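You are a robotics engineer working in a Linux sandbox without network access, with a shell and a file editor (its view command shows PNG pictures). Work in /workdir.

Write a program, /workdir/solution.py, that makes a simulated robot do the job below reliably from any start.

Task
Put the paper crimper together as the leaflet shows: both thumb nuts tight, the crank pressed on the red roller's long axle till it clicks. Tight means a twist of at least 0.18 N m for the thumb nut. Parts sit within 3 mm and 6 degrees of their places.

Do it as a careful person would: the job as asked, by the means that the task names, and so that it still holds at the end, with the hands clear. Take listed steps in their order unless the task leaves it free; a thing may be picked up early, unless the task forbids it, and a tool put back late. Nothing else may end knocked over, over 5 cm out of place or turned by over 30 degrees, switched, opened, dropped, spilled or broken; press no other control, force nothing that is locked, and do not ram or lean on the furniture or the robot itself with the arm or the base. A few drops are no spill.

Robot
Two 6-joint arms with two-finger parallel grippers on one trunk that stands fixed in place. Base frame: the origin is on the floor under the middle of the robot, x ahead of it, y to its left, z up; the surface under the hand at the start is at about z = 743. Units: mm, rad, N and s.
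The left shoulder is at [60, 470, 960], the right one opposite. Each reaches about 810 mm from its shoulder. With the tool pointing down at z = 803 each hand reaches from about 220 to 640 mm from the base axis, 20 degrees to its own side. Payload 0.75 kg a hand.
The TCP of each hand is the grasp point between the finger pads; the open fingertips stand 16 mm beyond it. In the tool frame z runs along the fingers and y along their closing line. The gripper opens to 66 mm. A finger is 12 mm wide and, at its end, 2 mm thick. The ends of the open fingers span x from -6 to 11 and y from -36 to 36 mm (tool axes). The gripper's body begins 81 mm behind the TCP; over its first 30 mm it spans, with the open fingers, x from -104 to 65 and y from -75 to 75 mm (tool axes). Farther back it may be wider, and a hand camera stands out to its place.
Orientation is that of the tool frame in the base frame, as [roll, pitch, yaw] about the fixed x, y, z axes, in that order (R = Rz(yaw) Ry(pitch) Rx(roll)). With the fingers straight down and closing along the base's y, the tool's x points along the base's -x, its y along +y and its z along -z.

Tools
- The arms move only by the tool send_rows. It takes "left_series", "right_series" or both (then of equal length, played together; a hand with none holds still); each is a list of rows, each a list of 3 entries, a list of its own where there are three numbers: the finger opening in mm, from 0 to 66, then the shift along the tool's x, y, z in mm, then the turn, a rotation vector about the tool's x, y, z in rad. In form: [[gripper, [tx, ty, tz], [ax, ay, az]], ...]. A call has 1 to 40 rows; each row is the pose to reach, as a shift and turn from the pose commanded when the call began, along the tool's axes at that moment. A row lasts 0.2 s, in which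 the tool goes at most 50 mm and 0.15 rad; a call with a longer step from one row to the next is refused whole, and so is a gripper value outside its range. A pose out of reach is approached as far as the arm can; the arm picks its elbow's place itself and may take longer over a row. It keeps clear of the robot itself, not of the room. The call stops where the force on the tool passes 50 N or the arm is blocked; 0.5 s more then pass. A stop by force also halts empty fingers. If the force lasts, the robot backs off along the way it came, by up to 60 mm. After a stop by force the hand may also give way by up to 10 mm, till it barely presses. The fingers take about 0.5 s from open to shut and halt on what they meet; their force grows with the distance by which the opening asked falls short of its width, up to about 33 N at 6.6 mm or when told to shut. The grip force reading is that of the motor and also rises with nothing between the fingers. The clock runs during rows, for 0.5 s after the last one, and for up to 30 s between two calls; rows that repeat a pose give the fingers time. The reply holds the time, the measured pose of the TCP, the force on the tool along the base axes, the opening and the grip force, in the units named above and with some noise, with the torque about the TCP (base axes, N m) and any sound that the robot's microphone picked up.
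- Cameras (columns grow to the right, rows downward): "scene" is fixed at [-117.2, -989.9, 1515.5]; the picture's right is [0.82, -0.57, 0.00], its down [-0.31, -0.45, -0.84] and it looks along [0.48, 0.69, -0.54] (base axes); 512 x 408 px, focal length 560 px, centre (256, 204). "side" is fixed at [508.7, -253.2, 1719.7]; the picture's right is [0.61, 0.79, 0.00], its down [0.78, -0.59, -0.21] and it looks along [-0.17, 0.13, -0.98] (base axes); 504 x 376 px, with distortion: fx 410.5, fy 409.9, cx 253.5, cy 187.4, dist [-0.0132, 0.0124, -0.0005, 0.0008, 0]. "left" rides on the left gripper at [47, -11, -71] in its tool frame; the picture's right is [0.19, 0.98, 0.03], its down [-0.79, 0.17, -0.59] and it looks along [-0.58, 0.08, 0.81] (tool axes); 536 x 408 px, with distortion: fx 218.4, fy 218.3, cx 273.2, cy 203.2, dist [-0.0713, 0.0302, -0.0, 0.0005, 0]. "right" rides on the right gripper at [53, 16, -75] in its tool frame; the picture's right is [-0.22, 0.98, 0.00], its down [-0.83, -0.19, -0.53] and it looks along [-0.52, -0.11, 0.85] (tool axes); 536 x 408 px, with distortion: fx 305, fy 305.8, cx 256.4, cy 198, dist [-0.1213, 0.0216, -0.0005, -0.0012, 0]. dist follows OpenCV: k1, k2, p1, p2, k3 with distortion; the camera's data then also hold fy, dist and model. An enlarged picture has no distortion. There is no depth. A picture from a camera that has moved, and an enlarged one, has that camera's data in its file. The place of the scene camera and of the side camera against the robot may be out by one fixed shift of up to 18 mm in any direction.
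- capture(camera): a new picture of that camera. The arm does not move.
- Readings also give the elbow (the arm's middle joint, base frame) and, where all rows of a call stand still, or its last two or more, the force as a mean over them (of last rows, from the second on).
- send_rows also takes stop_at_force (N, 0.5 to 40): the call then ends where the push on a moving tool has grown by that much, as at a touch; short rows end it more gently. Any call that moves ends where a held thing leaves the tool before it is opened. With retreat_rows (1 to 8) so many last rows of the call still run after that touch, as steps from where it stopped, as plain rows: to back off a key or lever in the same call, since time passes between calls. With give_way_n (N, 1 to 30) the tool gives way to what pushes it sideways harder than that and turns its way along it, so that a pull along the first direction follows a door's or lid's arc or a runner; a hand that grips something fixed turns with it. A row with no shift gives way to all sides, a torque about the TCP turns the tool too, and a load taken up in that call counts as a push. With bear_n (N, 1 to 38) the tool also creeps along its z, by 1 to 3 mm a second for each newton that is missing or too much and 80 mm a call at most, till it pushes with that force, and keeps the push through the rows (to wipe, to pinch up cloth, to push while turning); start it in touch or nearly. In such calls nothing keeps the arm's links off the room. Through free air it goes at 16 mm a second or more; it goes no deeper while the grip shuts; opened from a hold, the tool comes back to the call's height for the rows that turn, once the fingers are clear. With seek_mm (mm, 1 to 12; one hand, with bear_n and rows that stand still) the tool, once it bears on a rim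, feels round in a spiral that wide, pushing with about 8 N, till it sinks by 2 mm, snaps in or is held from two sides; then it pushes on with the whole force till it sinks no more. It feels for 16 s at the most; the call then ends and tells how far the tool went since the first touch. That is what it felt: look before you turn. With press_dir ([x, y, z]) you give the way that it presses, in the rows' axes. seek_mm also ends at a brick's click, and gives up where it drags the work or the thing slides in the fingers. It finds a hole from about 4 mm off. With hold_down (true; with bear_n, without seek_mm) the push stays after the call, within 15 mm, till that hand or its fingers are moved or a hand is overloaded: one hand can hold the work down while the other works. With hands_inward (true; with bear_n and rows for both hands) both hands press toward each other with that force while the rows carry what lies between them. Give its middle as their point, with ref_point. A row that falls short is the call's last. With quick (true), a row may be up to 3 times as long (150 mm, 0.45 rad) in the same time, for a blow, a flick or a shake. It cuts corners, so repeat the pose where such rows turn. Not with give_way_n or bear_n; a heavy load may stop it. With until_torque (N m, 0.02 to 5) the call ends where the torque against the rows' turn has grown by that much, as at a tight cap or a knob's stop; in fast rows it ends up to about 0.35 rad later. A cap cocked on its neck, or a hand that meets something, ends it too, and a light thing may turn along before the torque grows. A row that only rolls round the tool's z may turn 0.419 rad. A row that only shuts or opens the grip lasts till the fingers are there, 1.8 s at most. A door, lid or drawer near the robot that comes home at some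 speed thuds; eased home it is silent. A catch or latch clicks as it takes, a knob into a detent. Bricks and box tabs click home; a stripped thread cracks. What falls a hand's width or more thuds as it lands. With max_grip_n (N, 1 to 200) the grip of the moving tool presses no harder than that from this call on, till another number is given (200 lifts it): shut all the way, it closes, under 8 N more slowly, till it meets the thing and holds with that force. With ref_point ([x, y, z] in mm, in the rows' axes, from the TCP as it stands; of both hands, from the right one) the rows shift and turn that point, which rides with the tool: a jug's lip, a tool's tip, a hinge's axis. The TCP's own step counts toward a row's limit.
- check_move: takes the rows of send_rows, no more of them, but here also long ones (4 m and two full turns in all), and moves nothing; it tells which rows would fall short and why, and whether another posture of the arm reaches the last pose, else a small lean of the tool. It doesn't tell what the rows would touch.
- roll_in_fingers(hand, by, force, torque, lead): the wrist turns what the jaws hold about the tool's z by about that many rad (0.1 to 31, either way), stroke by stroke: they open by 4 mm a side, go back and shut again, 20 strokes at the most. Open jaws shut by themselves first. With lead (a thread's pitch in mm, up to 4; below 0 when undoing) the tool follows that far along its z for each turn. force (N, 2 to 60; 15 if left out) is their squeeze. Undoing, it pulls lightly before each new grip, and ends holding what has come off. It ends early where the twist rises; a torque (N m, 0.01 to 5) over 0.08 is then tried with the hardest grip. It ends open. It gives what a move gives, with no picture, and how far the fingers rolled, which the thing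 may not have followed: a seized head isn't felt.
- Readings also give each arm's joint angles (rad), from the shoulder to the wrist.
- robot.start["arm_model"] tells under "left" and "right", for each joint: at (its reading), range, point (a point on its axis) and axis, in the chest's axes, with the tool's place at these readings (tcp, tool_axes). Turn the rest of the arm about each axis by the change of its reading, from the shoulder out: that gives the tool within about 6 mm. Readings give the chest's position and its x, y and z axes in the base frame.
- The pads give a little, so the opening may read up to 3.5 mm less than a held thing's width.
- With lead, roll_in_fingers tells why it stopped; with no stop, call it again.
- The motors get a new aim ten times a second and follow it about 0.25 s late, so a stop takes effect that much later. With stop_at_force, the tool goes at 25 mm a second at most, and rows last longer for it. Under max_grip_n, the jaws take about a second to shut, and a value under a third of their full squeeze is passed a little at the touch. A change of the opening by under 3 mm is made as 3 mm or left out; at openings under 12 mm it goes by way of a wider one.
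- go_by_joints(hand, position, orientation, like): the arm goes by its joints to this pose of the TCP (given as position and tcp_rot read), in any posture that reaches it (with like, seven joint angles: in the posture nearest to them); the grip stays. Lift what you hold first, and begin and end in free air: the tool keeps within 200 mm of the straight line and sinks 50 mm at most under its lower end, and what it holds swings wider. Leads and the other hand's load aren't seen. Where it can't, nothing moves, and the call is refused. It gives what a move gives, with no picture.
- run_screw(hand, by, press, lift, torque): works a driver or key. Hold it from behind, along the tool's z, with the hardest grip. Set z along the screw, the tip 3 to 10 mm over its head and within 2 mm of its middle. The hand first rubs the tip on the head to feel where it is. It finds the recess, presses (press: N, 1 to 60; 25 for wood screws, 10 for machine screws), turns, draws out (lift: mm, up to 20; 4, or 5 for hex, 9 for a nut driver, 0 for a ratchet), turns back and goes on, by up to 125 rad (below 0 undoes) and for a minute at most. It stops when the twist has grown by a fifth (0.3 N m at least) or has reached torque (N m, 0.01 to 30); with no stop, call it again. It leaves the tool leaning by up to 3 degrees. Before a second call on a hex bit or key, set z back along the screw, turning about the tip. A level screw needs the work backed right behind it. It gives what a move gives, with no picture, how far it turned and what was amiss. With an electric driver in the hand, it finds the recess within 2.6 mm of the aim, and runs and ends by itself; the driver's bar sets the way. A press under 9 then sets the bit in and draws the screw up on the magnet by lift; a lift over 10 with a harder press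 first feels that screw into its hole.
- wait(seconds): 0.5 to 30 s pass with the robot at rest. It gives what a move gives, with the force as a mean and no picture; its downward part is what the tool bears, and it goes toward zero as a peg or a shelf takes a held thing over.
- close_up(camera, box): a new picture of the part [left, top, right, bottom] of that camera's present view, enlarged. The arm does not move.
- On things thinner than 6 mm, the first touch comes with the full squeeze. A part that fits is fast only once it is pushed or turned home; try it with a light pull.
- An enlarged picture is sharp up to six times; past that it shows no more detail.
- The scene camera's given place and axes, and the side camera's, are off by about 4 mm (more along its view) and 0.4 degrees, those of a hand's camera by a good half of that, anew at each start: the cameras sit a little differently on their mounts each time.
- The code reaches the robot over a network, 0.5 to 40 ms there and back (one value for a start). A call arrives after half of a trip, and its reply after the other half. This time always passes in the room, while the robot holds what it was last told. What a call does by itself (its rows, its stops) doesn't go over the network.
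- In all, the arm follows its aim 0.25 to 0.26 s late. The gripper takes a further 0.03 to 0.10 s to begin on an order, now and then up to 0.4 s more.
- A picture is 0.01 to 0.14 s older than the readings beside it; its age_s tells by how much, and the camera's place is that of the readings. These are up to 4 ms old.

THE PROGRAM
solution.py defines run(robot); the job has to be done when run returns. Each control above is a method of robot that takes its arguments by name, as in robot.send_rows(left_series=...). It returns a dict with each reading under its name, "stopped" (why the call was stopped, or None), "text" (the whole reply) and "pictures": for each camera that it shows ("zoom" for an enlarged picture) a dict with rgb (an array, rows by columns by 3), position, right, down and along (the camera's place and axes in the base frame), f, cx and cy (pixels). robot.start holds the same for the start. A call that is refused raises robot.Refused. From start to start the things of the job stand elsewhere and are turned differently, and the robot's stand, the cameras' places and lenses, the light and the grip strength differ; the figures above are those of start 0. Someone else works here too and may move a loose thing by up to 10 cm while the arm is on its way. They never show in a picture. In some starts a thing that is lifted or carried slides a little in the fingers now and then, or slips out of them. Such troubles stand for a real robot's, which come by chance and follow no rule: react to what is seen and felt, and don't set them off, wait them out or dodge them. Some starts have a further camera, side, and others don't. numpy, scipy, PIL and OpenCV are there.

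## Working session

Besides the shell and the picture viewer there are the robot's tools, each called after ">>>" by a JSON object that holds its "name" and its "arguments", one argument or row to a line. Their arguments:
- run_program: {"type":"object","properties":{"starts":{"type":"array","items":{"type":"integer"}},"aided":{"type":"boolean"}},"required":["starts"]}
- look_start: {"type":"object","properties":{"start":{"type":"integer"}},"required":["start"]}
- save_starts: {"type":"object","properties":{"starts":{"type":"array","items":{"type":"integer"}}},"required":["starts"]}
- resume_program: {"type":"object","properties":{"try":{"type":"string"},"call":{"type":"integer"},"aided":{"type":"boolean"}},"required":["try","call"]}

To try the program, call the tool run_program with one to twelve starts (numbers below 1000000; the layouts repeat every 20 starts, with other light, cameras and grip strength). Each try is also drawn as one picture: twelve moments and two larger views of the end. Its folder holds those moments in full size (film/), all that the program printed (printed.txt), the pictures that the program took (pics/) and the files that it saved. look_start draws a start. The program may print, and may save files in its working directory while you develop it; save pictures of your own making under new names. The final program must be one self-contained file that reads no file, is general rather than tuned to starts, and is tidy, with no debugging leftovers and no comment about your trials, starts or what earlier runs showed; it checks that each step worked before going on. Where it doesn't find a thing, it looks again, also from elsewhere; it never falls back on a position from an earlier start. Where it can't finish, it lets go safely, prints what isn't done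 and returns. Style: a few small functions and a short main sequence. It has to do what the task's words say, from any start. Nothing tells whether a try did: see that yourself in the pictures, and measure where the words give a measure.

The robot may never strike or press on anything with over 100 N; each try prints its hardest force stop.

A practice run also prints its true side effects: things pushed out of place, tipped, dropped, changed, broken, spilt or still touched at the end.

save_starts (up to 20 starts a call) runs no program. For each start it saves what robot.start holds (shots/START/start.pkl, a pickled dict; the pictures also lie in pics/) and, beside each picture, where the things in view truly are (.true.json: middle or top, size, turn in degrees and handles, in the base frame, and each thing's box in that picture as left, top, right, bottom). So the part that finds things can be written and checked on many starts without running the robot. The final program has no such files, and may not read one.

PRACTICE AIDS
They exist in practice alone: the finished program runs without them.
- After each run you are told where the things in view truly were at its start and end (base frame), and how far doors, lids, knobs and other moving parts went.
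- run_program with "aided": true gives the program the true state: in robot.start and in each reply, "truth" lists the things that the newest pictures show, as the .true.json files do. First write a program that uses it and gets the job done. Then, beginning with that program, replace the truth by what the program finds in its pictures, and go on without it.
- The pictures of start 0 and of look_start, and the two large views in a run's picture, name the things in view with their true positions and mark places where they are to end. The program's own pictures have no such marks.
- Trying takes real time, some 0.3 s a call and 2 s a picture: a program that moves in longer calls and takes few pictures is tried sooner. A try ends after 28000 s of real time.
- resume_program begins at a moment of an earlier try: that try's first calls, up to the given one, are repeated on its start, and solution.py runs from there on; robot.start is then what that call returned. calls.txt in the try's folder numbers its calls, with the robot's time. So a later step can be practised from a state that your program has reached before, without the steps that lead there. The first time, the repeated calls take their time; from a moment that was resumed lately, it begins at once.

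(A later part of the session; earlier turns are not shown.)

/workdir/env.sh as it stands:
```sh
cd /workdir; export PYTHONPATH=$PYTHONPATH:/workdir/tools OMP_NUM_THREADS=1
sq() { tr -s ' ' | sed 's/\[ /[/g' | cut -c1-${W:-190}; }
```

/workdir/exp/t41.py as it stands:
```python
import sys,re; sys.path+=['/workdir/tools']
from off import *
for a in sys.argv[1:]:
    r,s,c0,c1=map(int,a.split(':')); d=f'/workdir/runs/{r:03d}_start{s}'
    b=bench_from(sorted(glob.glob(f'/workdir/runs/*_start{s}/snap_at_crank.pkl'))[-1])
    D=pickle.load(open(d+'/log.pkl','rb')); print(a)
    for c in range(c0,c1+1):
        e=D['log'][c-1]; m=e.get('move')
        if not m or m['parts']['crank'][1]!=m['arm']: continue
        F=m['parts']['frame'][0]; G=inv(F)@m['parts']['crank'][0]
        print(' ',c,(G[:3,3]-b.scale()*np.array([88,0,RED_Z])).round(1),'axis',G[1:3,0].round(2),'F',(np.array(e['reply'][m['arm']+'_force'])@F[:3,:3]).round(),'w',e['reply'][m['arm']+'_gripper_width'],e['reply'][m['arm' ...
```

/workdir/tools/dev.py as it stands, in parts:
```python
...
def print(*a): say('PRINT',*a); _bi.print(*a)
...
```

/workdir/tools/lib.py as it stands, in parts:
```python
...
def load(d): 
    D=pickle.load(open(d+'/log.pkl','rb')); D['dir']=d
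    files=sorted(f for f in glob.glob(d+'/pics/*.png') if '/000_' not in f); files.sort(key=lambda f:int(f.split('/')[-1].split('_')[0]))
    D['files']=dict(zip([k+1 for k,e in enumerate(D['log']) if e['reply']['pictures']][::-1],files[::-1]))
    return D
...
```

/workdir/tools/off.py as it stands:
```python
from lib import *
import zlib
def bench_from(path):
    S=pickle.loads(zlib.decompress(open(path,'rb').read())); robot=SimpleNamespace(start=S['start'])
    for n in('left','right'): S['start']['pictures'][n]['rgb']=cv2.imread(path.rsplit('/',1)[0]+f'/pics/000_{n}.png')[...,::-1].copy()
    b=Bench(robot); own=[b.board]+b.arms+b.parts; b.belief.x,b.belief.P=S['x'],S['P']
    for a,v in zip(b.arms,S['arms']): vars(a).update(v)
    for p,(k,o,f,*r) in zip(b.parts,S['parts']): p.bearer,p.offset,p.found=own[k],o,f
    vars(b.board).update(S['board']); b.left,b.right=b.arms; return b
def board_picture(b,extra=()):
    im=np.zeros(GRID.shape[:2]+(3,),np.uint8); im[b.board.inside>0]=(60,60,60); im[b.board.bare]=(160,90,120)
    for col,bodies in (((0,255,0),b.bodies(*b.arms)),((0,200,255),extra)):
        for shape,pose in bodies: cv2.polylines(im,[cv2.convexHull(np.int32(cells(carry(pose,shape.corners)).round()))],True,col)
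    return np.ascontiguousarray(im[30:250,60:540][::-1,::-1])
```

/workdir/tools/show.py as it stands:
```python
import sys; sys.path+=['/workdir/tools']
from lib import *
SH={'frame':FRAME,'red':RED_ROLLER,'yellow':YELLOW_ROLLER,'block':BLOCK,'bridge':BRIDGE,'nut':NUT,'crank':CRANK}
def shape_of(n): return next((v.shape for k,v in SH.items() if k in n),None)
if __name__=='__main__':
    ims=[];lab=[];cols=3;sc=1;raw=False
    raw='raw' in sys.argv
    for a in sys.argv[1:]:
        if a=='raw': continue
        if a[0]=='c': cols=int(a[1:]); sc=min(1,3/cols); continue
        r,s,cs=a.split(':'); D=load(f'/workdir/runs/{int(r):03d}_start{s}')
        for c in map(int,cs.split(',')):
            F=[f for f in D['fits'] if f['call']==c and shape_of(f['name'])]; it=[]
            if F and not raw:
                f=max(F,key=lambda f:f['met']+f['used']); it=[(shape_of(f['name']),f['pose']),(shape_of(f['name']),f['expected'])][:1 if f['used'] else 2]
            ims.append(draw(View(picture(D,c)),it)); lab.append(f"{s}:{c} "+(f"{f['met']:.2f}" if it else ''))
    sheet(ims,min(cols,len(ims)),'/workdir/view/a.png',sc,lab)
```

>>> {"name": "run_program", "arguments": {
  "starts": [288,290,293,298,280,281,282,283,286,287,297,299]
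}}

```text
start 288: the program ran to its end; ended at 1224 s after 753 calls; force stops 0; side effects: none; picture: runs/041_start288/film.png
truly, at the start (base frame, mm): crimper frame middle [414.0, -206.0, 815.0], turned 65.0 degrees; red fluted roller middle [367.0, 272.0, 763.0], turned 8.0 degrees; yellow fluted roller middle [456.0, 278.0, 763.0], turned 0.0 degrees; bearing block middle [589.0, -196.0, 761.0], turned -179.0 degrees; bearing block middle [506.0, -51.0, 761.0], turned 132.0 degrees; top bridge middle [533.0, -165.0, 760.0], turned 84.0 degrees; thumb nut middle [379.0, 16.0, 756.0], turned 57.0 degrees; thumb nut middle [302.0, -151.0, 756.0], turned -99.0 degrees; hand crank middle [537.0, 262.0, 757.0], turned 109.0 degrees; purple project board middle [448.0, 43.0, 748.0], turned -92.0 degrees
truly, at the end (base frame, mm): crimper frame middle [351.0, -90.0, 815.0], turned 121.0 degrees; red fluted roller middle [347.0, -82.0, 802.0], turned 30.0 degrees; yellow fluted roller middle [351.0, -90.0, 831.0], turned 30.0 degrees; bearing block middle [318.0, -34.0, 847.0], turned 121.0 degrees; bearing block middle [384.0, -146.0, 847.0], turned 121.0 degrees; top bridge middle [351.0, -89.0, 864.0], turned 121.0 degrees; thumb nut middle [308.0, -40.0, 875.0], turned -119.0 degrees; thumb nut middle [394.0, -140.0, 875.0], turned 16.0 degrees; hand crank middle [287.0, -12.0, 797.0], turned -149.0 degrees

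start 290: the program ran to its end; ended at 1250 s after 805 calls; force stops 0; side effects: none; picture: runs/041_start290/film.png
truly, at the start (base frame, mm): crimper frame middle [532.0, -105.0, 805.0], turned -34.0 degrees; red fluted roller middle [433.0, 169.0, 755.0], turned -1.0 degrees; yellow fluted roller middle [520.0, 167.0, 755.0], turned -7.0 degrees; bearing block middle [482.0, -375.0, 753.0], turned 144.0 degrees; bearing block middle [370.0, -83.0, 753.0], turned -168.0 degrees; top bridge middle [539.0, -284.0, 749.0], turned 16.0 degrees; thumb nut middle [571.0, -29.0, 747.0], turned -48.0 degrees; thumb nut middle [320.0, -367.0, 747.0], turned 112.0 degrees; hand crank middle [628.0, 154.0, 749.0], turned -134.0 degrees; purple project board middle [490.0, -62.0, 740.0], turned -97.0 degrees
truly, at the end (base frame, mm): crimper frame middle [469.0, -99.0, 805.0], turned 120.0 degrees; red fluted roller middle [464.0, -90.0, 793.0], turned 30.0 degrees; yellow fluted roller middle [468.0, -99.0, 821.0], turned 30.0 degrees; bearing block middle [500.0, -154.0, 837.0], turned 120.0 degrees; bearing block middle [437.0, -44.0, 837.0], turned 120.0 degrees; top bridge middle [470.0, -99.0, 854.0], turned 120.0 degrees; thumb nut middle [427.0, -50.0, 864.0], turned 45.0 degrees; hand crank middle [405.0, -22.0, 792.0], turned -150.0 degrees

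start 293: the program ran to its end; ended at 1385 s after 889 calls; force stops 0; side effects: none; picture: runs/041_start293/film.png
truly, at the start (base frame, mm): crimper frame middle [468.0, -23.0, 810.0], turned -83.0 degrees; red fluted roller middle [351.0, 267.0, 759.0], turned 14.0 degrees; yellow fluted roller middle [437.0, 287.0, 759.0], turned 7.0 degrees; bearing block middle [445.0, 107.0, 756.0], turned 122.0 degrees; bearing block middle [378.0, -46.0, 756.0], turned 42.0 degrees; top bridge middle [570.0, -178.0, 756.0], turned 105.0 degrees; thumb nut middle [376.0, -284.0, 751.0], turned -101.0 degrees; thumb nut middle [560.0, -46.0, 751.0], turned 4.0 degrees; hand crank middle [524.0, 316.0, 753.0], turned 97.0 degrees; purple project board middle [464.0, 54.0, 743.0], turned -83.0 degrees; crimper leaflet middle [777.0, 111.0, 868.0], turned -81.0 degrees
truly, at the end (base frame, mm): crimper frame middle [344.0, 71.0, 810.0], turned 114.0 degrees; red fluted roller middle [340.0, 79.0, 797.0], turned 24.0 degrees; yellow fluted roller middle [343.0, 70.0, 826.0], turned 24.0 degrees; bearing block middle [317.0, 130.0, 842.0], turned 114.0 degrees; bearing block middle [370.0, 12.0, 842.0], turned -66.0 degrees; top bridge middle [344.0, 71.0, 859.0], turned 114.0 degrees; thumb nut middle [381.0, 16.0, 870.0], turned 55.0 degrees; thumb nut middle [307.0, 125.0, 870.0], turned 149.0 degrees; hand crank middle [289.0, 155.0, 800.0], turned -156.0 degrees
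Trouble: the fingers don't get round the crank

start 298: the program ran to its end; ended at 1311 s after 858 calls; force stops 0; side effects: none; picture: runs/041_start298/film.png
truly, at the start (base frame, mm): crimper frame middle [464.0, -39.0, 821.0], turned -88.0 degrees; red fluted roller middle [437.0, 198.0, 769.0], turned -6.0 degrees; yellow fluted roller middle [527.0, 190.0, 769.0], turned -62.0 degrees; bearing block middle [610.0, 15.0, 766.0], turned -79.0 degrees; bearing block middle [565.0, -14.0, 766.0], turned 61.0 degrees; top bridge middle [525.0, -298.0, 766.0], turned -83.0 degrees; thumb nut middle [321.0, -115.0, 761.0], turned 122.0 degrees; thumb nut middle [375.0, -24.0, 761.0], turned -30.0 degrees; hand crank middle [623.0, 183.0, 763.0], turned 125.0 degrees; purple project board middle [479.0, -45.0, 753.0], turned -102.0 degrees
truly, at the end (base frame, mm): crimper frame middle [405.0, -151.0, 821.0], turned 103.0 degrees; red fluted roller middle [404.0, -142.0, 807.0], turned 13.0 degrees; yellow fluted roller middle [405.0, -151.0, 837.0], turned 13.0 degrees; bearing block middle [420.0, -215.0, 853.0], turned -77.0 degrees; bearing block middle [391.0, -87.0, 853.0], turned -77.0 degrees; top bridge middle [406.0, -151.0, 871.0], turned -77.0 degrees; thumb nut middle [379.0, -90.0, 882.0], turned 12.0 degrees; thumb nut middle [432.0, -213.0, 882.0], turned 161.0 degrees; hand crank middle [366.0, -56.0, 807.0], turned -167.0 degrees
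Trouble: the left arm stopped: stopped in row 4 (left hand): the held thing left the tool; the commanded pose is now the measured one

start 280: the program ran to its end; ended at 1471 s after 932 calls; force stops 0; side effects: none; picture: runs/041_start280/film.png
truly, at the start (base frame, mm): crimper frame middle [386.0, -377.0, 817.0], turned 109.0 degrees; red fluted roller middle [386.0, 82.0, 767.0], turned 1.0 degrees; yellow fluted roller middle [473.0, 81.0, 766.0], turned 46.0 degrees; bearing block middle [556.0, -370.0, 764.0], turned -26.0 degrees; bearing block middle [438.0, -292.0, 764.0], turned -23.0 degrees; top bridge middle [503.0, -364.0, 764.0], turned 80.0 degrees; thumb nut middle [517.0, -86.0, 759.0], turned -68.0 degrees; thumb nut middle [536.0, -208.0, 759.0], turned 166.0 degrees; hand crank middle [559.0, 76.0, 761.0], turned 37.0 degrees; purple project board middle [446.0, -148.0, 751.0], turned -97.0 degrees
truly, at the end (base frame, mm): crimper frame middle [376.0, -125.0, 817.0], turned 119.0 degrees; red fluted roller middle [372.0, -117.0, 804.0], turned 29.0 degrees; yellow fluted roller middle [376.0, -126.0, 833.0], turned 29.0 degrees; bearing block middle [407.0, -181.0, 848.0], turned -61.0 degrees; bearing block middle [346.0, -70.0, 848.0], turned -61.0 degrees; top bridge middle [376.0, -125.0, 865.0], turned 119.0 degrees; thumb nut middle [335.0, -75.0, 876.0], turned -27.0 degrees; thumb nut middle [417.0, -175.0, 876.0], turned -163.0 degrees; hand crank middle [315.0, -47.0, 804.0], turned -151.0 degrees
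Trouble: the second block isn't where it was

start 281: the program ran to its end; ended at 1342 s after 849 calls; force stops 0; side effects: none; picture: runs/041_start281/film.png
truly, at the start (base frame, mm): crimper frame middle [373.0, 33.0, 803.0], turned -165.0 degrees; red fluted roller middle [344.0, 256.0, 754.0], turned -111.0 degrees; yellow fluted roller middle [425.0, 278.0, 754.0], turned 8.0 degrees; bearing block middle [578.0, 14.0, 751.0], turned -130.0 degrees; bearing block middle [356.0, 146.0, 751.0], turned -97.0 degrees; top bridge middle [600.0, -127.0, 751.0], turned 128.0 degrees; thumb nut middle [490.0, -142.0, 746.0], turned -146.0 degrees; thumb nut middle [632.0, -76.0, 746.0], turned 44.0 degrees; hand crank middle [525.0, 273.0, 748.0], turned -54.0 degrees; purple project board middle [460.0, 57.0, 739.0], turned -81.0 degrees; blue cloth middle [656.0, -811.0, 732.0], its own corners [[428.0, -644.0, 732.0], [490.0, -1040.0, 732.0], [885.0, -978.0, 732.0], [823.0, -582.0, 732.0]], 100% lying open
truly, at the end (base frame, mm): crimper frame middle [380.0, -25.0, 803.0], turned 118.0 degrees; red fluted roller middle [376.0, -17.0, 790.0], turned 28.0 degrees; yellow fluted roller middle [381.0, -25.0, 818.0], turned 28.0 degrees; bearing block middle [352.0, 30.0, 833.0], turned -62.0 degrees; bearing block middle [409.0, -79.0, 833.0], turned -62.0 degrees; top bridge middle [381.0, -25.0, 849.0], turned -63.0 degrees; thumb nut middle [419.0, -74.0, 860.0], turned -65.0 degrees; thumb nut middle [342.0, 25.0, 860.0], turned 153.0 degrees; hand crank middle [337.0, 59.0, 774.0], turned 27.0 degrees
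Trouble: the right arm stopped: stopped in row 6 (right hand): the held thing left the tool; the commanded pose is now the measured one

start 282: the program ran to its end; ended at 1221 s after 776 calls; force stops 0; side effects: none; picture: runs/041_start282/film.png
truly, at the start (base frame, mm): crimper frame middle [368.0, -196.0, 812.0], turned 56.0 degrees; red fluted roller middle [379.0, 205.0, 761.0], turned -3.0 degrees; yellow fluted roller middle [467.0, 199.0, 761.0], turned 33.0 degrees; bearing block middle [541.0, -27.0, 758.0], turned -132.0 degrees; bearing block middle [237.0, -268.0, 758.0], turned 114.0 degrees; top bridge middle [471.0, -264.0, 758.0], turned 91.0 degrees; thumb nut middle [300.0, 47.0, 753.0], turned -45.0 degrees; thumb nut middle [260.0, -153.0, 753.0], turned -111.0 degrees; hand crank middle [537.0, 182.0, 755.0], turned 141.0 degrees; purple project board middle [427.0, -32.0, 745.0], turned -100.0 degrees; crimper leaflet middle [743.0, -67.0, 870.0], turned -94.0 degrees
truly, at the end (base frame, mm): crimper frame middle [318.0, -88.0, 812.0], turned 105.0 degrees; red fluted roller middle [316.0, -79.0, 799.0], turned 15.0 degrees; yellow fluted roller middle [318.0, -89.0, 828.0], turned 15.0 degrees; bearing block middle [301.0, -26.0, 844.0], turned -75.0 degrees; bearing block middle [335.0, -150.0, 844.0], turned 105.0 degrees; top bridge middle [318.0, -88.0, 861.0], turned 105.0 degrees; thumb nut middle [290.0, -29.0, 871.0], turned -167.0 degrees; thumb nut middle [346.0, -147.0, 871.0], turned -8.0 degrees; hand crank middle [277.0, 4.0, 802.0], turned -165.0 degrees
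Trouble: the crank isn't where it was

start 283: the program ran to its end; ended at 1177 s after 787 calls; force stops 0; side effects: none; picture: runs/041_start283/film.png
truly, at the start (base frame, mm): crimper frame middle [362.0, 81.0, 804.0], turned 104.0 degrees; red fluted roller middle [303.0, 250.0, 755.0], turned 21.0 degrees; yellow fluted roller middle [383.0, 280.0, 755.0], turned 14.0 degrees; bearing block middle [516.0, -163.0, 752.0], turned 123.0 degrees; bearing block middle [454.0, -239.0, 752.0], turned -59.0 degrees; top bridge middle [593.0, -142.0, 752.0], turned 91.0 degrees; thumb nut middle [369.0, -182.0, 747.0], turned 125.0 degrees; thumb nut middle [490.0, -243.0, 747.0], turned 105.0 degrees; hand crank middle [487.0, 311.0, 749.0], turned -148.0 degrees; purple project board middle [440.0, 62.0, 740.0], turned -75.0 degrees
truly, at the end (base frame, mm): crimper frame middle [353.0, -17.0, 804.0], turned 119.0 degrees; red fluted roller middle [348.0, -9.0, 791.0], turned 29.0 degrees; yellow fluted roller middle [352.0, -17.0, 819.0], turned 29.0 degrees; bearing block middle [383.0, -71.0, 835.0], turned 119.0 degrees; bearing block middle [323.0, 37.0, 835.0], turned -61.0 degrees; top bridge middle [353.0, -16.0, 851.0], turned 119.0 degrees; thumb nut middle [393.0, -65.0, 862.0], turned -163.0 degrees; thumb nut middle [313.0, 32.0, 862.0], turned -132.0 degrees; hand crank middle [293.0, 59.0, 795.0], turned -151.0 degrees

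start 286: the program ran to its end; ended at 1639 s after 1064 calls; force stops 0; side effects: none; picture: runs/041_start286/film.png
truly, at the start (base frame, mm): crimper frame middle [433.0, -115.0, 823.0], turned 126.0 degrees; red fluted roller middle [355.0, 117.0, 773.0], turned -3.0 degrees; yellow fluted roller middle [442.0, 113.0, 773.0], turned -10.0 degrees; bearing block middle [271.0, -367.0, 770.0], turned 85.0 degrees; bearing block middle [381.0, -338.0, 770.0], turned 148.0 degrees; top bridge middle [484.0, -325.0, 770.0], turned 96.0 degrees; thumb nut middle [240.0, -267.0, 765.0], turned -179.0 degrees; thumb nut middle [232.0, -343.0, 765.0], turned 53.0 degrees; hand crank middle [518.0, 84.0, 767.0], turned 90.0 degrees; purple project board middle [406.0, -114.0, 758.0], turned -99.0 degrees; crimper leaflet middle [737.0, -120.0, 882.0], turned -93.0 degrees
truly, at the end (base frame, mm): crimper frame middle [314.0, -87.0, 823.0], turned 98.0 degrees; red fluted roller middle [313.0, -78.0, 810.0], turned 8.0 degrees; yellow fluted roller middle [315.0, -87.0, 839.0], turned 8.0 degrees; bearing block middle [306.0, -24.0, 854.0], turned 98.0 degrees; bearing block middle [324.0, -149.0, 854.0], turned 98.0 degrees; top bridge middle [314.0, -87.0, 871.0], turned 99.0 degrees; thumb nut middle [294.0, -26.0, 881.0], turned 148.0 degrees; thumb nut middle [335.0, -148.0, 881.0], turned -83.0 degrees; hand crank middle [300.0, 9.0, 794.0], turned -153.0 degrees
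Trouble: the crank has tipped in the fingers

start 287: the program ran to its end; ended at 1123 s after 749 calls; force stops 0; side effects: none; picture: runs/041_start287/film.png
truly, at the start (base frame, mm): crimper frame middle [525.0, 29.0, 820.0], turned 91.0 degrees; red fluted roller middle [338.0, 153.0, 770.0], turned 20.0 degrees; yellow fluted roller middle [418.0, 184.0, 770.0], turned 14.0 degrees; bearing block middle [449.0, -179.0, 768.0], turned -170.0 degrees; bearing block middle [522.0, -150.0, 768.0], turned -101.0 degrees; top bridge middle [595.0, -228.0, 767.0], turned 109.0 degrees; thumb nut middle [589.0, -108.0, 763.0], turned -47.0 degrees; thumb nut middle [366.0, -192.0, 763.0], turned -155.0 degrees; hand crank middle [523.0, 211.0, 765.0], turned -128.0 degrees; purple project board middle [475.0, -35.0, 756.0], turned -75.0 degrees
truly, at the end (base frame, mm): crimper frame middle [371.0, -44.0, 820.0], turned 117.0 degrees; red fluted roller middle [367.0, -35.0, 807.0], turned 27.0 degrees; yellow fluted roller middle [371.0, -44.0, 835.0], turned 27.0 degrees; bearing block middle [399.0, -99.0, 850.0], turned -63.0 degrees; bearing block middle [343.0, 12.0, 850.0], turned -63.0 degrees; top bridge middle [371.0, -43.0, 867.0], turned 117.0 degrees; thumb nut middle [333.0, 7.0, 877.0], turned -53.0 degrees; thumb nut middle [410.0, -94.0, 877.0], turned 140.0 degrees; hand crank middle [313.0, 35.0, 811.0], turned -153.0 degrees
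Trouble: the left arm stopped: stopped in row 4 (left hand): the held thing left the tool; the commanded pose is now the measured one

start 297: the program ran to its end; ended at 1220 s after 856 calls; force stops 0; side effects: none; picture: runs/041_start297/film.png
truly, at the start (base frame, mm): crimper frame middle [430.0, 54.0, 813.0], turned -5.0 degrees; red fluted roller middle [333.0, 228.0, 764.0], turned 11.0 degrees; yellow fluted roller middle [417.0, 244.0, 764.0], turned 4.0 degrees; bearing block middle [497.0, -56.0, 761.0], turned 87.0 degrees; bearing block middle [430.0, -272.0, 761.0], turned 122.0 degrees; top bridge middle [532.0, -213.0, 761.0], turned -87.0 degrees; thumb nut middle [605.0, -228.0, 756.0], turned 73.0 degrees; thumb nut middle [578.0, 11.0, 756.0], turned -100.0 degrees; hand crank middle [527.0, 252.0, 758.0], turned 154.0 degrees; purple project board middle [436.0, 17.0, 749.0], turned -85.0 degrees; crimper leaflet middle [742.0, 107.0, 874.0], turned -92.0 degrees
truly, at the end (base frame, mm): crimper frame middle [351.0, 5.0, 813.0], turned 121.0 degrees; red fluted roller middle [347.0, 12.0, 801.0], turned 31.0 degrees; yellow fluted roller middle [351.0, 5.0, 829.0], turned 31.0 degrees; bearing block middle [319.0, 59.0, 844.0], turned 121.0 degrees; bearing block middle [383.0, -49.0, 844.0], turned 121.0 degrees; top bridge middle [352.0, 4.0, 861.0], turned -59.0 degrees; thumb nut middle [310.0, 53.0, 872.0], turned 81.0 degrees; thumb nut middle [393.0, -43.0, 872.0], turned 164.0 degrees; hand crank middle [302.0, 87.0, 785.0], turned -148.0 degrees
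Trouble: the second block doesn't go in

start 299: the program ran to its end; ended at 1149 s after 726 calls; force stops 0; side effects: none; picture: runs/041_start299/film.png
truly, at the start (base frame, mm): crimper frame middle [384.0, 52.0, 803.0], turned 10.0 degrees; red fluted roller middle [401.0, 299.0, 753.0], turned 170.0 degrees; yellow fluted roller middle [488.0, 293.0, 753.0], turned 43.0 degrees; bearing block middle [348.0, -102.0, 750.0], turned -77.0 degrees; bearing block middle [463.0, -12.0, 750.0], turned 42.0 degrees; top bridge middle [489.0, -171.0, 750.0], turned 81.0 degrees; thumb nut middle [537.0, -178.0, 745.0], turned 135.0 degrees; thumb nut middle [568.0, -118.0, 745.0], turned 15.0 degrees; hand crank middle [570.0, 270.0, 747.0], turned 4.0 degrees; purple project board middle [448.0, 65.0, 738.0], turned -100.0 degrees; crimper leaflet middle [751.0, 54.0, 863.0], turned -92.0 degrees
truly, at the end (base frame, mm): crimper frame middle [338.0, 5.0, 803.0], turned 95.0 degrees; red fluted roller middle [337.0, 14.0, 791.0], turned 5.0 degrees; yellow fluted roller middle [337.0, 5.0, 819.0], turned 5.0 degrees; bearing block middle [344.0, -58.0, 835.0], turned -85.0 degrees; bearing block middle [332.0, 68.0, 835.0], turned 95.0 degrees; top bridge middle [337.0, 5.0, 852.0], turned 96.0 degrees; thumb nut middle [320.0, 67.0, 862.0], turned -119.0 degrees; thumb nut middle [355.0, -58.0, 862.0], turned 51.0 degrees; hand crank middle [313.0, 101.0, 795.0], turned -175.0 degrees
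```

```bash
. /workdir/env.sh; cd /workdir; for s in 288 290 293 298 280 281 282 283 286 287 297 299; do echo "== $s $(W=400 tools/lg 41 $s | grep -o 'heard: [a-z, ]*' | sort | uniq -c | tr '\n' ' ') | $(W=400 tools/lg 41 $s | grep -i 'wring' | cut -c1-60 | tr '\n' ' ' | cut -c1-420)"; done; W=200 tools/lg 41 290 | grep SITS
```

```text
== 288       1 heard: snap  | 
== 290       1 heard: snap  | 
== 293       1 heard: snap  | 
== 298       1 heard: snap  | 
== 280       1 heard: snap  | 
== 281       1 heard: snap       1 heard: thud  | 
== 282       1 heard: snap  | 
== 283       1 heard: snap  | 
== 286       1 heard: snap  | 
== 287       1 heard: snap  | 
== 297       1 heard: snap  | 
== 299       1 heard: snap  | 
[182] SITS red roller True let go at [0.7 0.5 -0.4 -0.1 0.1 0.1] seen [-1.2 1. 1. -0. 0. -0.]
[228] SITS yellow roller True let go at [-0.4 0.9 0.3 0.1 -0. -0.2] seen [-0.1 -1. 0.3 0. 0.1 -0.2]
[325] SITS first block True let go at [-0. -0.1 -0.5 1.6 0.2 0.2] seen [-0. -0.4 -1.2 -0.5 0. 0.6]
[371] SITS second block True let go at [0.3 0.4 -0.5 -0.1 0.2 -0.2] seen [0.2 0.1 -0.5 0.3 0.5 -0.6]
[416] SITS bridge True let go at [0.3 -0.6 1.1 -0.2 -0.2 0.2] seen [0.1 -1.1 0.8 -0.3 -0.1 0.2]
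[462] SITS first nut True let go at [-0. 0.1 1.3 0. 0.2 -0.3] seen [0. -0.1 1.3 0.9 -0. -0.]
[545] SITS first nut True let go at [-0.2 0.2 3.7 -0.1 -0.1 -0.] seen [-0.6 0.5 1.2 0.3 0.8 0.]
[590] SITS second nut True let go at [-0.6 -0. 1.9 0.3 -0.8 0.2] seen [0.1 0. 1.2 0.2 0.9 0.]
[674] SITS second nut True let go at [-0.1 0.2 3.5 -0.1 -0.1 -0.] seen [0.7 -0.1 1. -0.1 -0.7 0.]
[708] SITS first nut True let go at [-0.1 0.1 0.5 -0. -0. -0.] seen [0.2 0.5 0.9 0.7 -0.1 -0.]
[803] SITS crank True let go at [-0.6 -0. -0.6 1.4 -0.8 -0.2] seen [0.9 0.4 -0.3 -0. -0.3 0.3]
```

View /workdir/runs/041_start290/film.png

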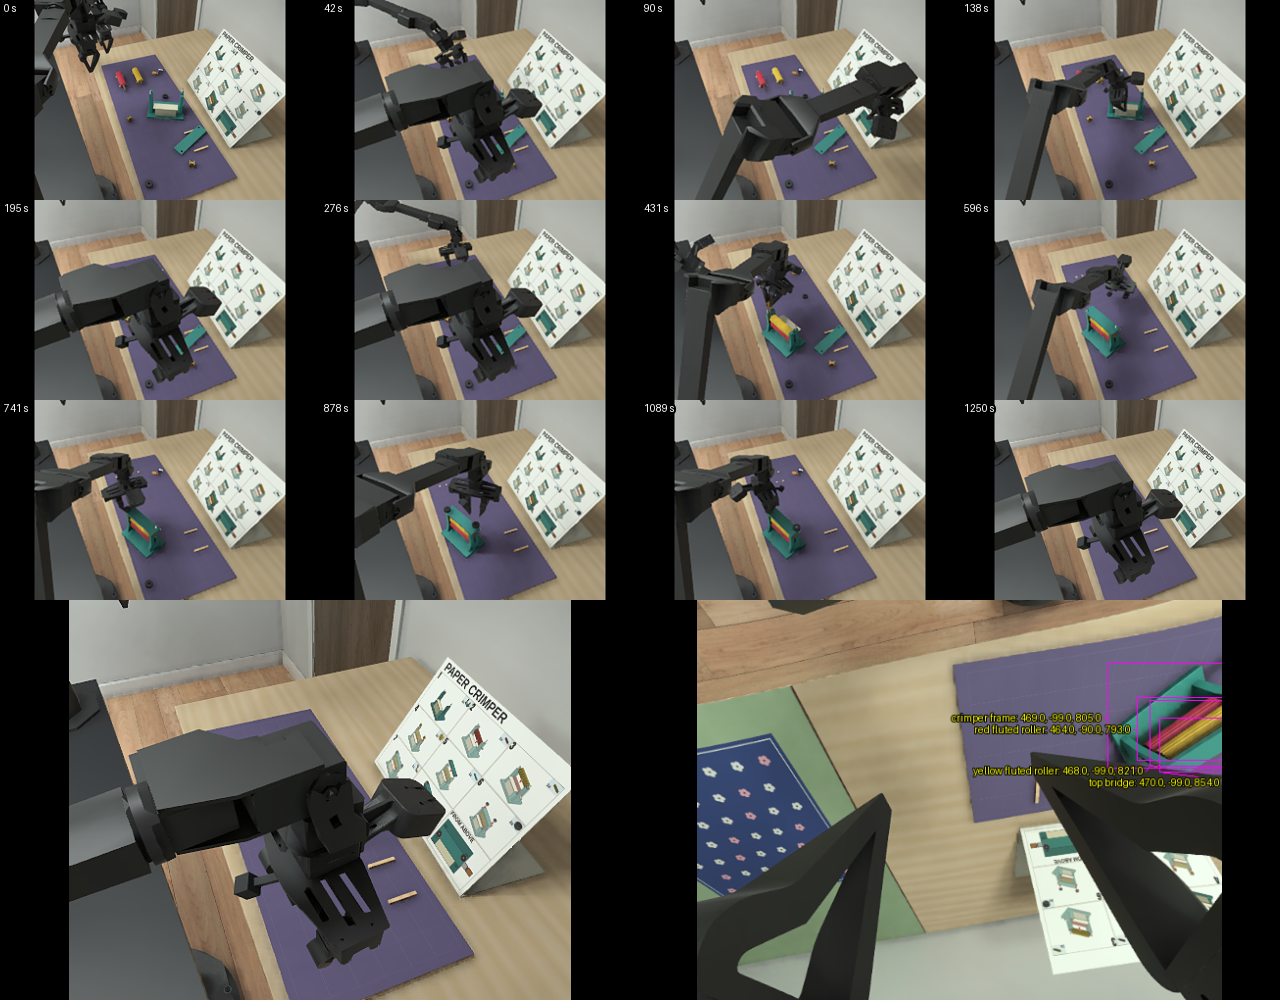

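```bash
. /workdir/env.sh; cd /workdir; python tools/show.py 41:290:801,673,707 raw; for s in 281 298 287 282 286; do echo == $s; tools/ev 41 $s | cut -c1-170 | grep -B2 -A3 "Trouble\|thud"; done; grep -n "wring" tools/dev.py | head
```

```text
== 281
[358] MISSED False bridge by right ['0.06/1.00', '0.06/1.00', '0.05/1.00']
[361] PLAN bridge right [421.7 -207 744.2] lean [-0.3 -0.1] [0 -0] seat [388 -24]
[371] TEXT heard: thud| 6 (right hand): the held thing left the tool*
[373] PRINT Trouble: the right arm stopped:  6 (right hand): the held thing left the tool; the commanded pose is now the measured one
[388] PLAN bridge right [424 -181.2 743.8] lean [-0.3 0.1] [0 -0] seat [388 -24]
[435] PLAN first nut right [635 -79.1 747.3] lean [-31.5 -17.7] [-36.6 0] seat [347 23]
[571] PLAN second nut right [494.4 -143.3 746.3] lean [0 -0] [0 0] seat [423 -70]
== 298
[746] PLAN crank left [624.3 168.9 761.8] lean [-8.8 11.8] [-14.8 -0] place [425 75]
[756] TEXT  4 (left hand): the held thing left the tool*
[758] PRINT Trouble: the left arm stopped:  4 (left hand): the held thing left the tool; the commanded pose is now the measured one
[779] PLAN crank left [616.9 163.9 761.7] lean [-25.7 -12.4] [24.7 14.2] place [388 75]
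[805] PLAN crank left [389.6 72.4 761.9] lean [-25.1 -13.5] [28.5 -0] seat [391 -60]
[837] TEXT : [1.0, -2.4, 0.1]|heard: snap| 2 (left hand): it sank and bears again, or is held from two sides*
== 287
[659] PLAN crank left [550.9 209.9 763] lean [-22.4 17.7] [28.5 -12.8] seat [339 26]
[669] TEXT  4 (left hand): the held thing left the tool*
[671] PRINT Trouble: the left arm stopped:  4 (left hand): the held thing left the tool; the commanded pose is now the measured one
[695] PLAN crank left [558.8 219.2 763.2] lean [-25.6 12.5] [28.5 -12.8] seat [339 26]
[728] TEXT : [0.6, -0.9, 0.3]|heard: snap| 2 (left hand): it sank and bears again, or is held from two sides*
== 282
[665] PLAN crank left [546.2 153.5 754.5] lean [0 -0] [0 -0] place [388 50]
[667] MISSED False crank by left ['0.07/0.95', '0.06/0.96', '0.08/0.89']
[667] PRINT Trouble: the crank isn't where it was
[681] MISSED False crank by left ['0.06/1.00', '0.07/1.00', '0.05/1.00']
[684] MISSED False crank by left ['0.07/1.00', '0.09/1.00', '0.09/1.00']
[687] MISSED False crank by left ['0.05/1.00', '0.07/1.00', '0.07/1.00']
== 286
[782] PLAN crank left [512.6 225.4 763.7] lean [-24.7 -14.3] [28.5 -12.8] seat [307 -1]
[814] TEXT : [0.0, -11.0, 6.2]| 2 (left hand): it sank and bears again, or is held from two sides*
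[821] PRINT Trouble: the crank has tipped in the fingers
[850] PLAN crank left [440.1 2 763.4] lean [-10 26.7] [28.5 -12.8] seat [307 -2]
[882] TEXT : [1.4, -3.3, -0.4]| 2 (left hand): it sank and bears again, or is held from two sides*
[941] MISSED False crank by left ['0.18/1.00', '0.20/0.96', '0.23/0.96']
```

View /workdir/view/a.png

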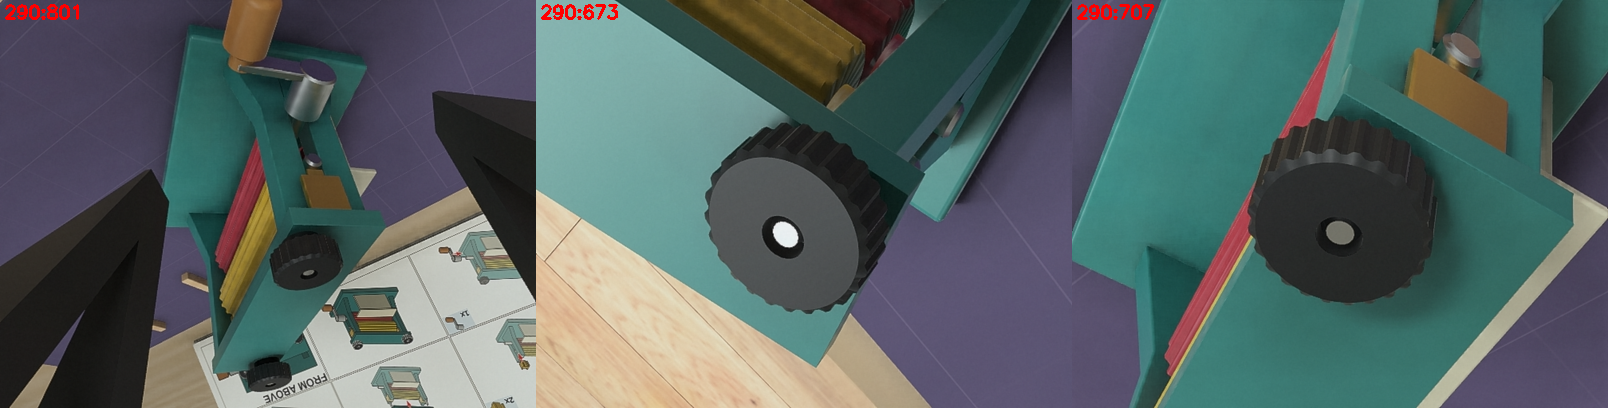

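```bash
. /workdir/env.sh; cd /workdir; cat > exp/t66.py <<'E'
import sys,re; sys.path+=['/workdir/tools']
from off import *
for r in sys.argv[1:]:
  for d in sorted(glob.glob(f'/workdir/runs/{int(r):03d}_start*/')):
    D=pickle.load(open(d+'log.pkl','rb')); out=[]; cur=[]; last=0
    for c,e in enumerate(D['log'],1):
        m=e.get('move'); R=e.get('reply')
        if not m or not R: continue
        A=m['arm']
        if A+'_moment' not in R: continue
        held=[n for n,(T,b) in m['parts'].items() if b==A]
        if not held and 20<R[A+'_gripper_width']<27 and R[A+'_grip_force']>15:
            cur.append(R[A+'_moment'][2])
        elif cur:
            if len(cur)>4:
                out.append(('| ' if c-last>28 else '')+'%.2f'%np.max(np.convolve(cur,[.5,.5],'valid'))); last=c
            cur=[]
    print(d[-13:-1],*out)
E
python exp/t66.py 41; W=170 tools/lg 41 298 750 758; W=170 tools/lg 41 287 664 671; python exp/t41.py 41:286:806:822 41:286:874:935 | cut -c1-100
```

```text
041_start280 | 0.38 0.39 | 0.37 0.41 0.52 0.52
041_start281 | 0.33 0.36 | 0.32 0.40 | 0.36 0.38
041_start282 | 0.36 0.41 | 0.35 0.42 0.50 0.58
041_start283 | 0.35 0.32 | 0.32 0.33 0.31 0.39
041_start286 | 0.35 0.32 | 0.33 0.34 | 0.35 0.39
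041_start287 | 0.33 0.42 | 0.32 0.33 0.47 0.42
041_start288 | 0.33 0.39 | 0.32 0.35 0.55 0.44
041_start290 | 0.33 0.39 | 0.35 0.42 0.46 0.48
041_start293 | 0.36 0.42 | 0.34 0.39 0.40 0.48
041_start297 | 0.32 0.31 | 0.36 0.35 | 0.33 0.42
041_start298 | 0.33 0.31 | 0.33 0.35 0.36 0.35
041_start299 | 0.36 0.41 | 0.33 0.41 0.49 0.48
[750] saw crank met 0.62 shown 1.00 chi 3 off [-0.5 -0.1 -0.5 -0.7 0.6 -0.3]
[751] glide [-2.4 1.4 -3.3 0.2 0.5 0.1] [-9. 4. 2.]
[752] glide [2. -0.1 2.2 -0.1 -0.2 0.1] [-10. 5. 2.]
[753] glide [3.7 -0.9 5.2 -0.5 -1. 0.1] [1. -0. 2.]
[754] glide [-0.2 0.3 -0.4 0. 0. -0.1] [-5. 2. 3.]
[755] grip 15.8
[756] TEXT stopped in row 4 (left hand): the held thing left the tool*
[757] anchor [-1.7 0.5 -3.6 0.2 0.2 0.1] [-2. 1. 1.]
[758] anchor [0. -0.3 0. -0. -0. 0.1] [0. -0. 1.]
[758] PRINT Trouble: the left arm stopped: stopped in row 4 (left hand): the held thing left the tool; the commanded pose is now the measured one
[664] glide [-1.8 -0.7 -1.4 -0. -0.1 0.2] [-6. 4. 2.]
[665] glide [0.2 0.6 -0.2 0.2 0.3 0.1] [-5. 2. 4.]
[666] glide [0.5 0.1 1.1 -0.2 0. 0.1] [-1. 1. 3.]
[667] glide [0.6 -0.1 0.9 -0.2 -0. 0.2] [1. 0. 2.]
[668] grip 15.8
[669] TEXT stopped in row 4 (left hand): the held thing left the tool*
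[670] anchor [-1.5 0.4 -1.2 -0. 0.3 -0.1] [1. -0. 0.]
[671] anchor [0. 0. 0. 0. 0. 0.] [-1. -1. -1.]
[671] PRINT Trouble: the left arm stopped: stopped in row 4 (left hand): the held thing left the tool; the commanded pose is now the measured one
41:286:806:822
  809 [25.7  0.6 -0.2] axis [0. 0.] F [5. 4. 2.] w 16.0 32.6
  810 [20.9 -0.  -0.7] axis [-0. -0.] F [6. 4. 1.] w 16.0 32.6
  811 [16.8 -0.5  0.1] axis [-0. -0.] F [6. 5. 2.] w 16.0 32.6
  812 [15.7 -1.4 -2.1] axis [-0.  0.] F [11.  4.  2.] w 16.0 32.9
  816 [6.6 0.5 3.3] axis [0.01 0.05] F [ 3.  2. -1.] w 14.8 33.1
  819 [24.1 -1.2  0.8] axis [-0.   -0.01] F [-0. -1.  3.] w 14.8 33.2
41:286:874:935
  877 [24.4 -1.4 -0.4] axis [-0. -0.] F [4. 2. 1.] w 16.0 32.7
  878 [21.1  0.3  0.3] axis [ 0. -0.] F [6. 3. 2.] w 16.0 32.9
  879 [17.5  0.5 -0.6] axis [0. 0.] F [6. 5. 1.] w 16.0 33.1
  880 [13.7  0.5 -0.1] axis [0. 0.] F [6. 4. 1.] w 16.0 32.5
  884 [-1.3 -0.7 -0.9] axis [-0.02  0.05] F [2. 1. 0.] w 16.0 32.9
  888 [ 0.8  0.1 -0.3] axis [-0.    0.01] F [22.  4.  1.] w 16.0 32.7
  891 [ 1.   0.2 -0.4] axis [-0.    0.01] F [23.  3.  2.] w 16.0 32.7
  894 [ 0.9  0.4 -0.3] axis [-0.01  0.01] F [28.  4.  1.] w 16.0 32.5
  897 [ 1.   0.4 -0.3] axis [-0.    0.01] F [31.  4.  2.] w 16.0 32.9
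  900 [ 1.4  0.5 -0.1] axis [-0.01  0.01] F [33.  2.  1.] w 16.0 33.0
  902 [ 3.4  0.1 -0.6] axis [-0.  0.] F [-8. -4. -2.] w 16.0 33.5
```

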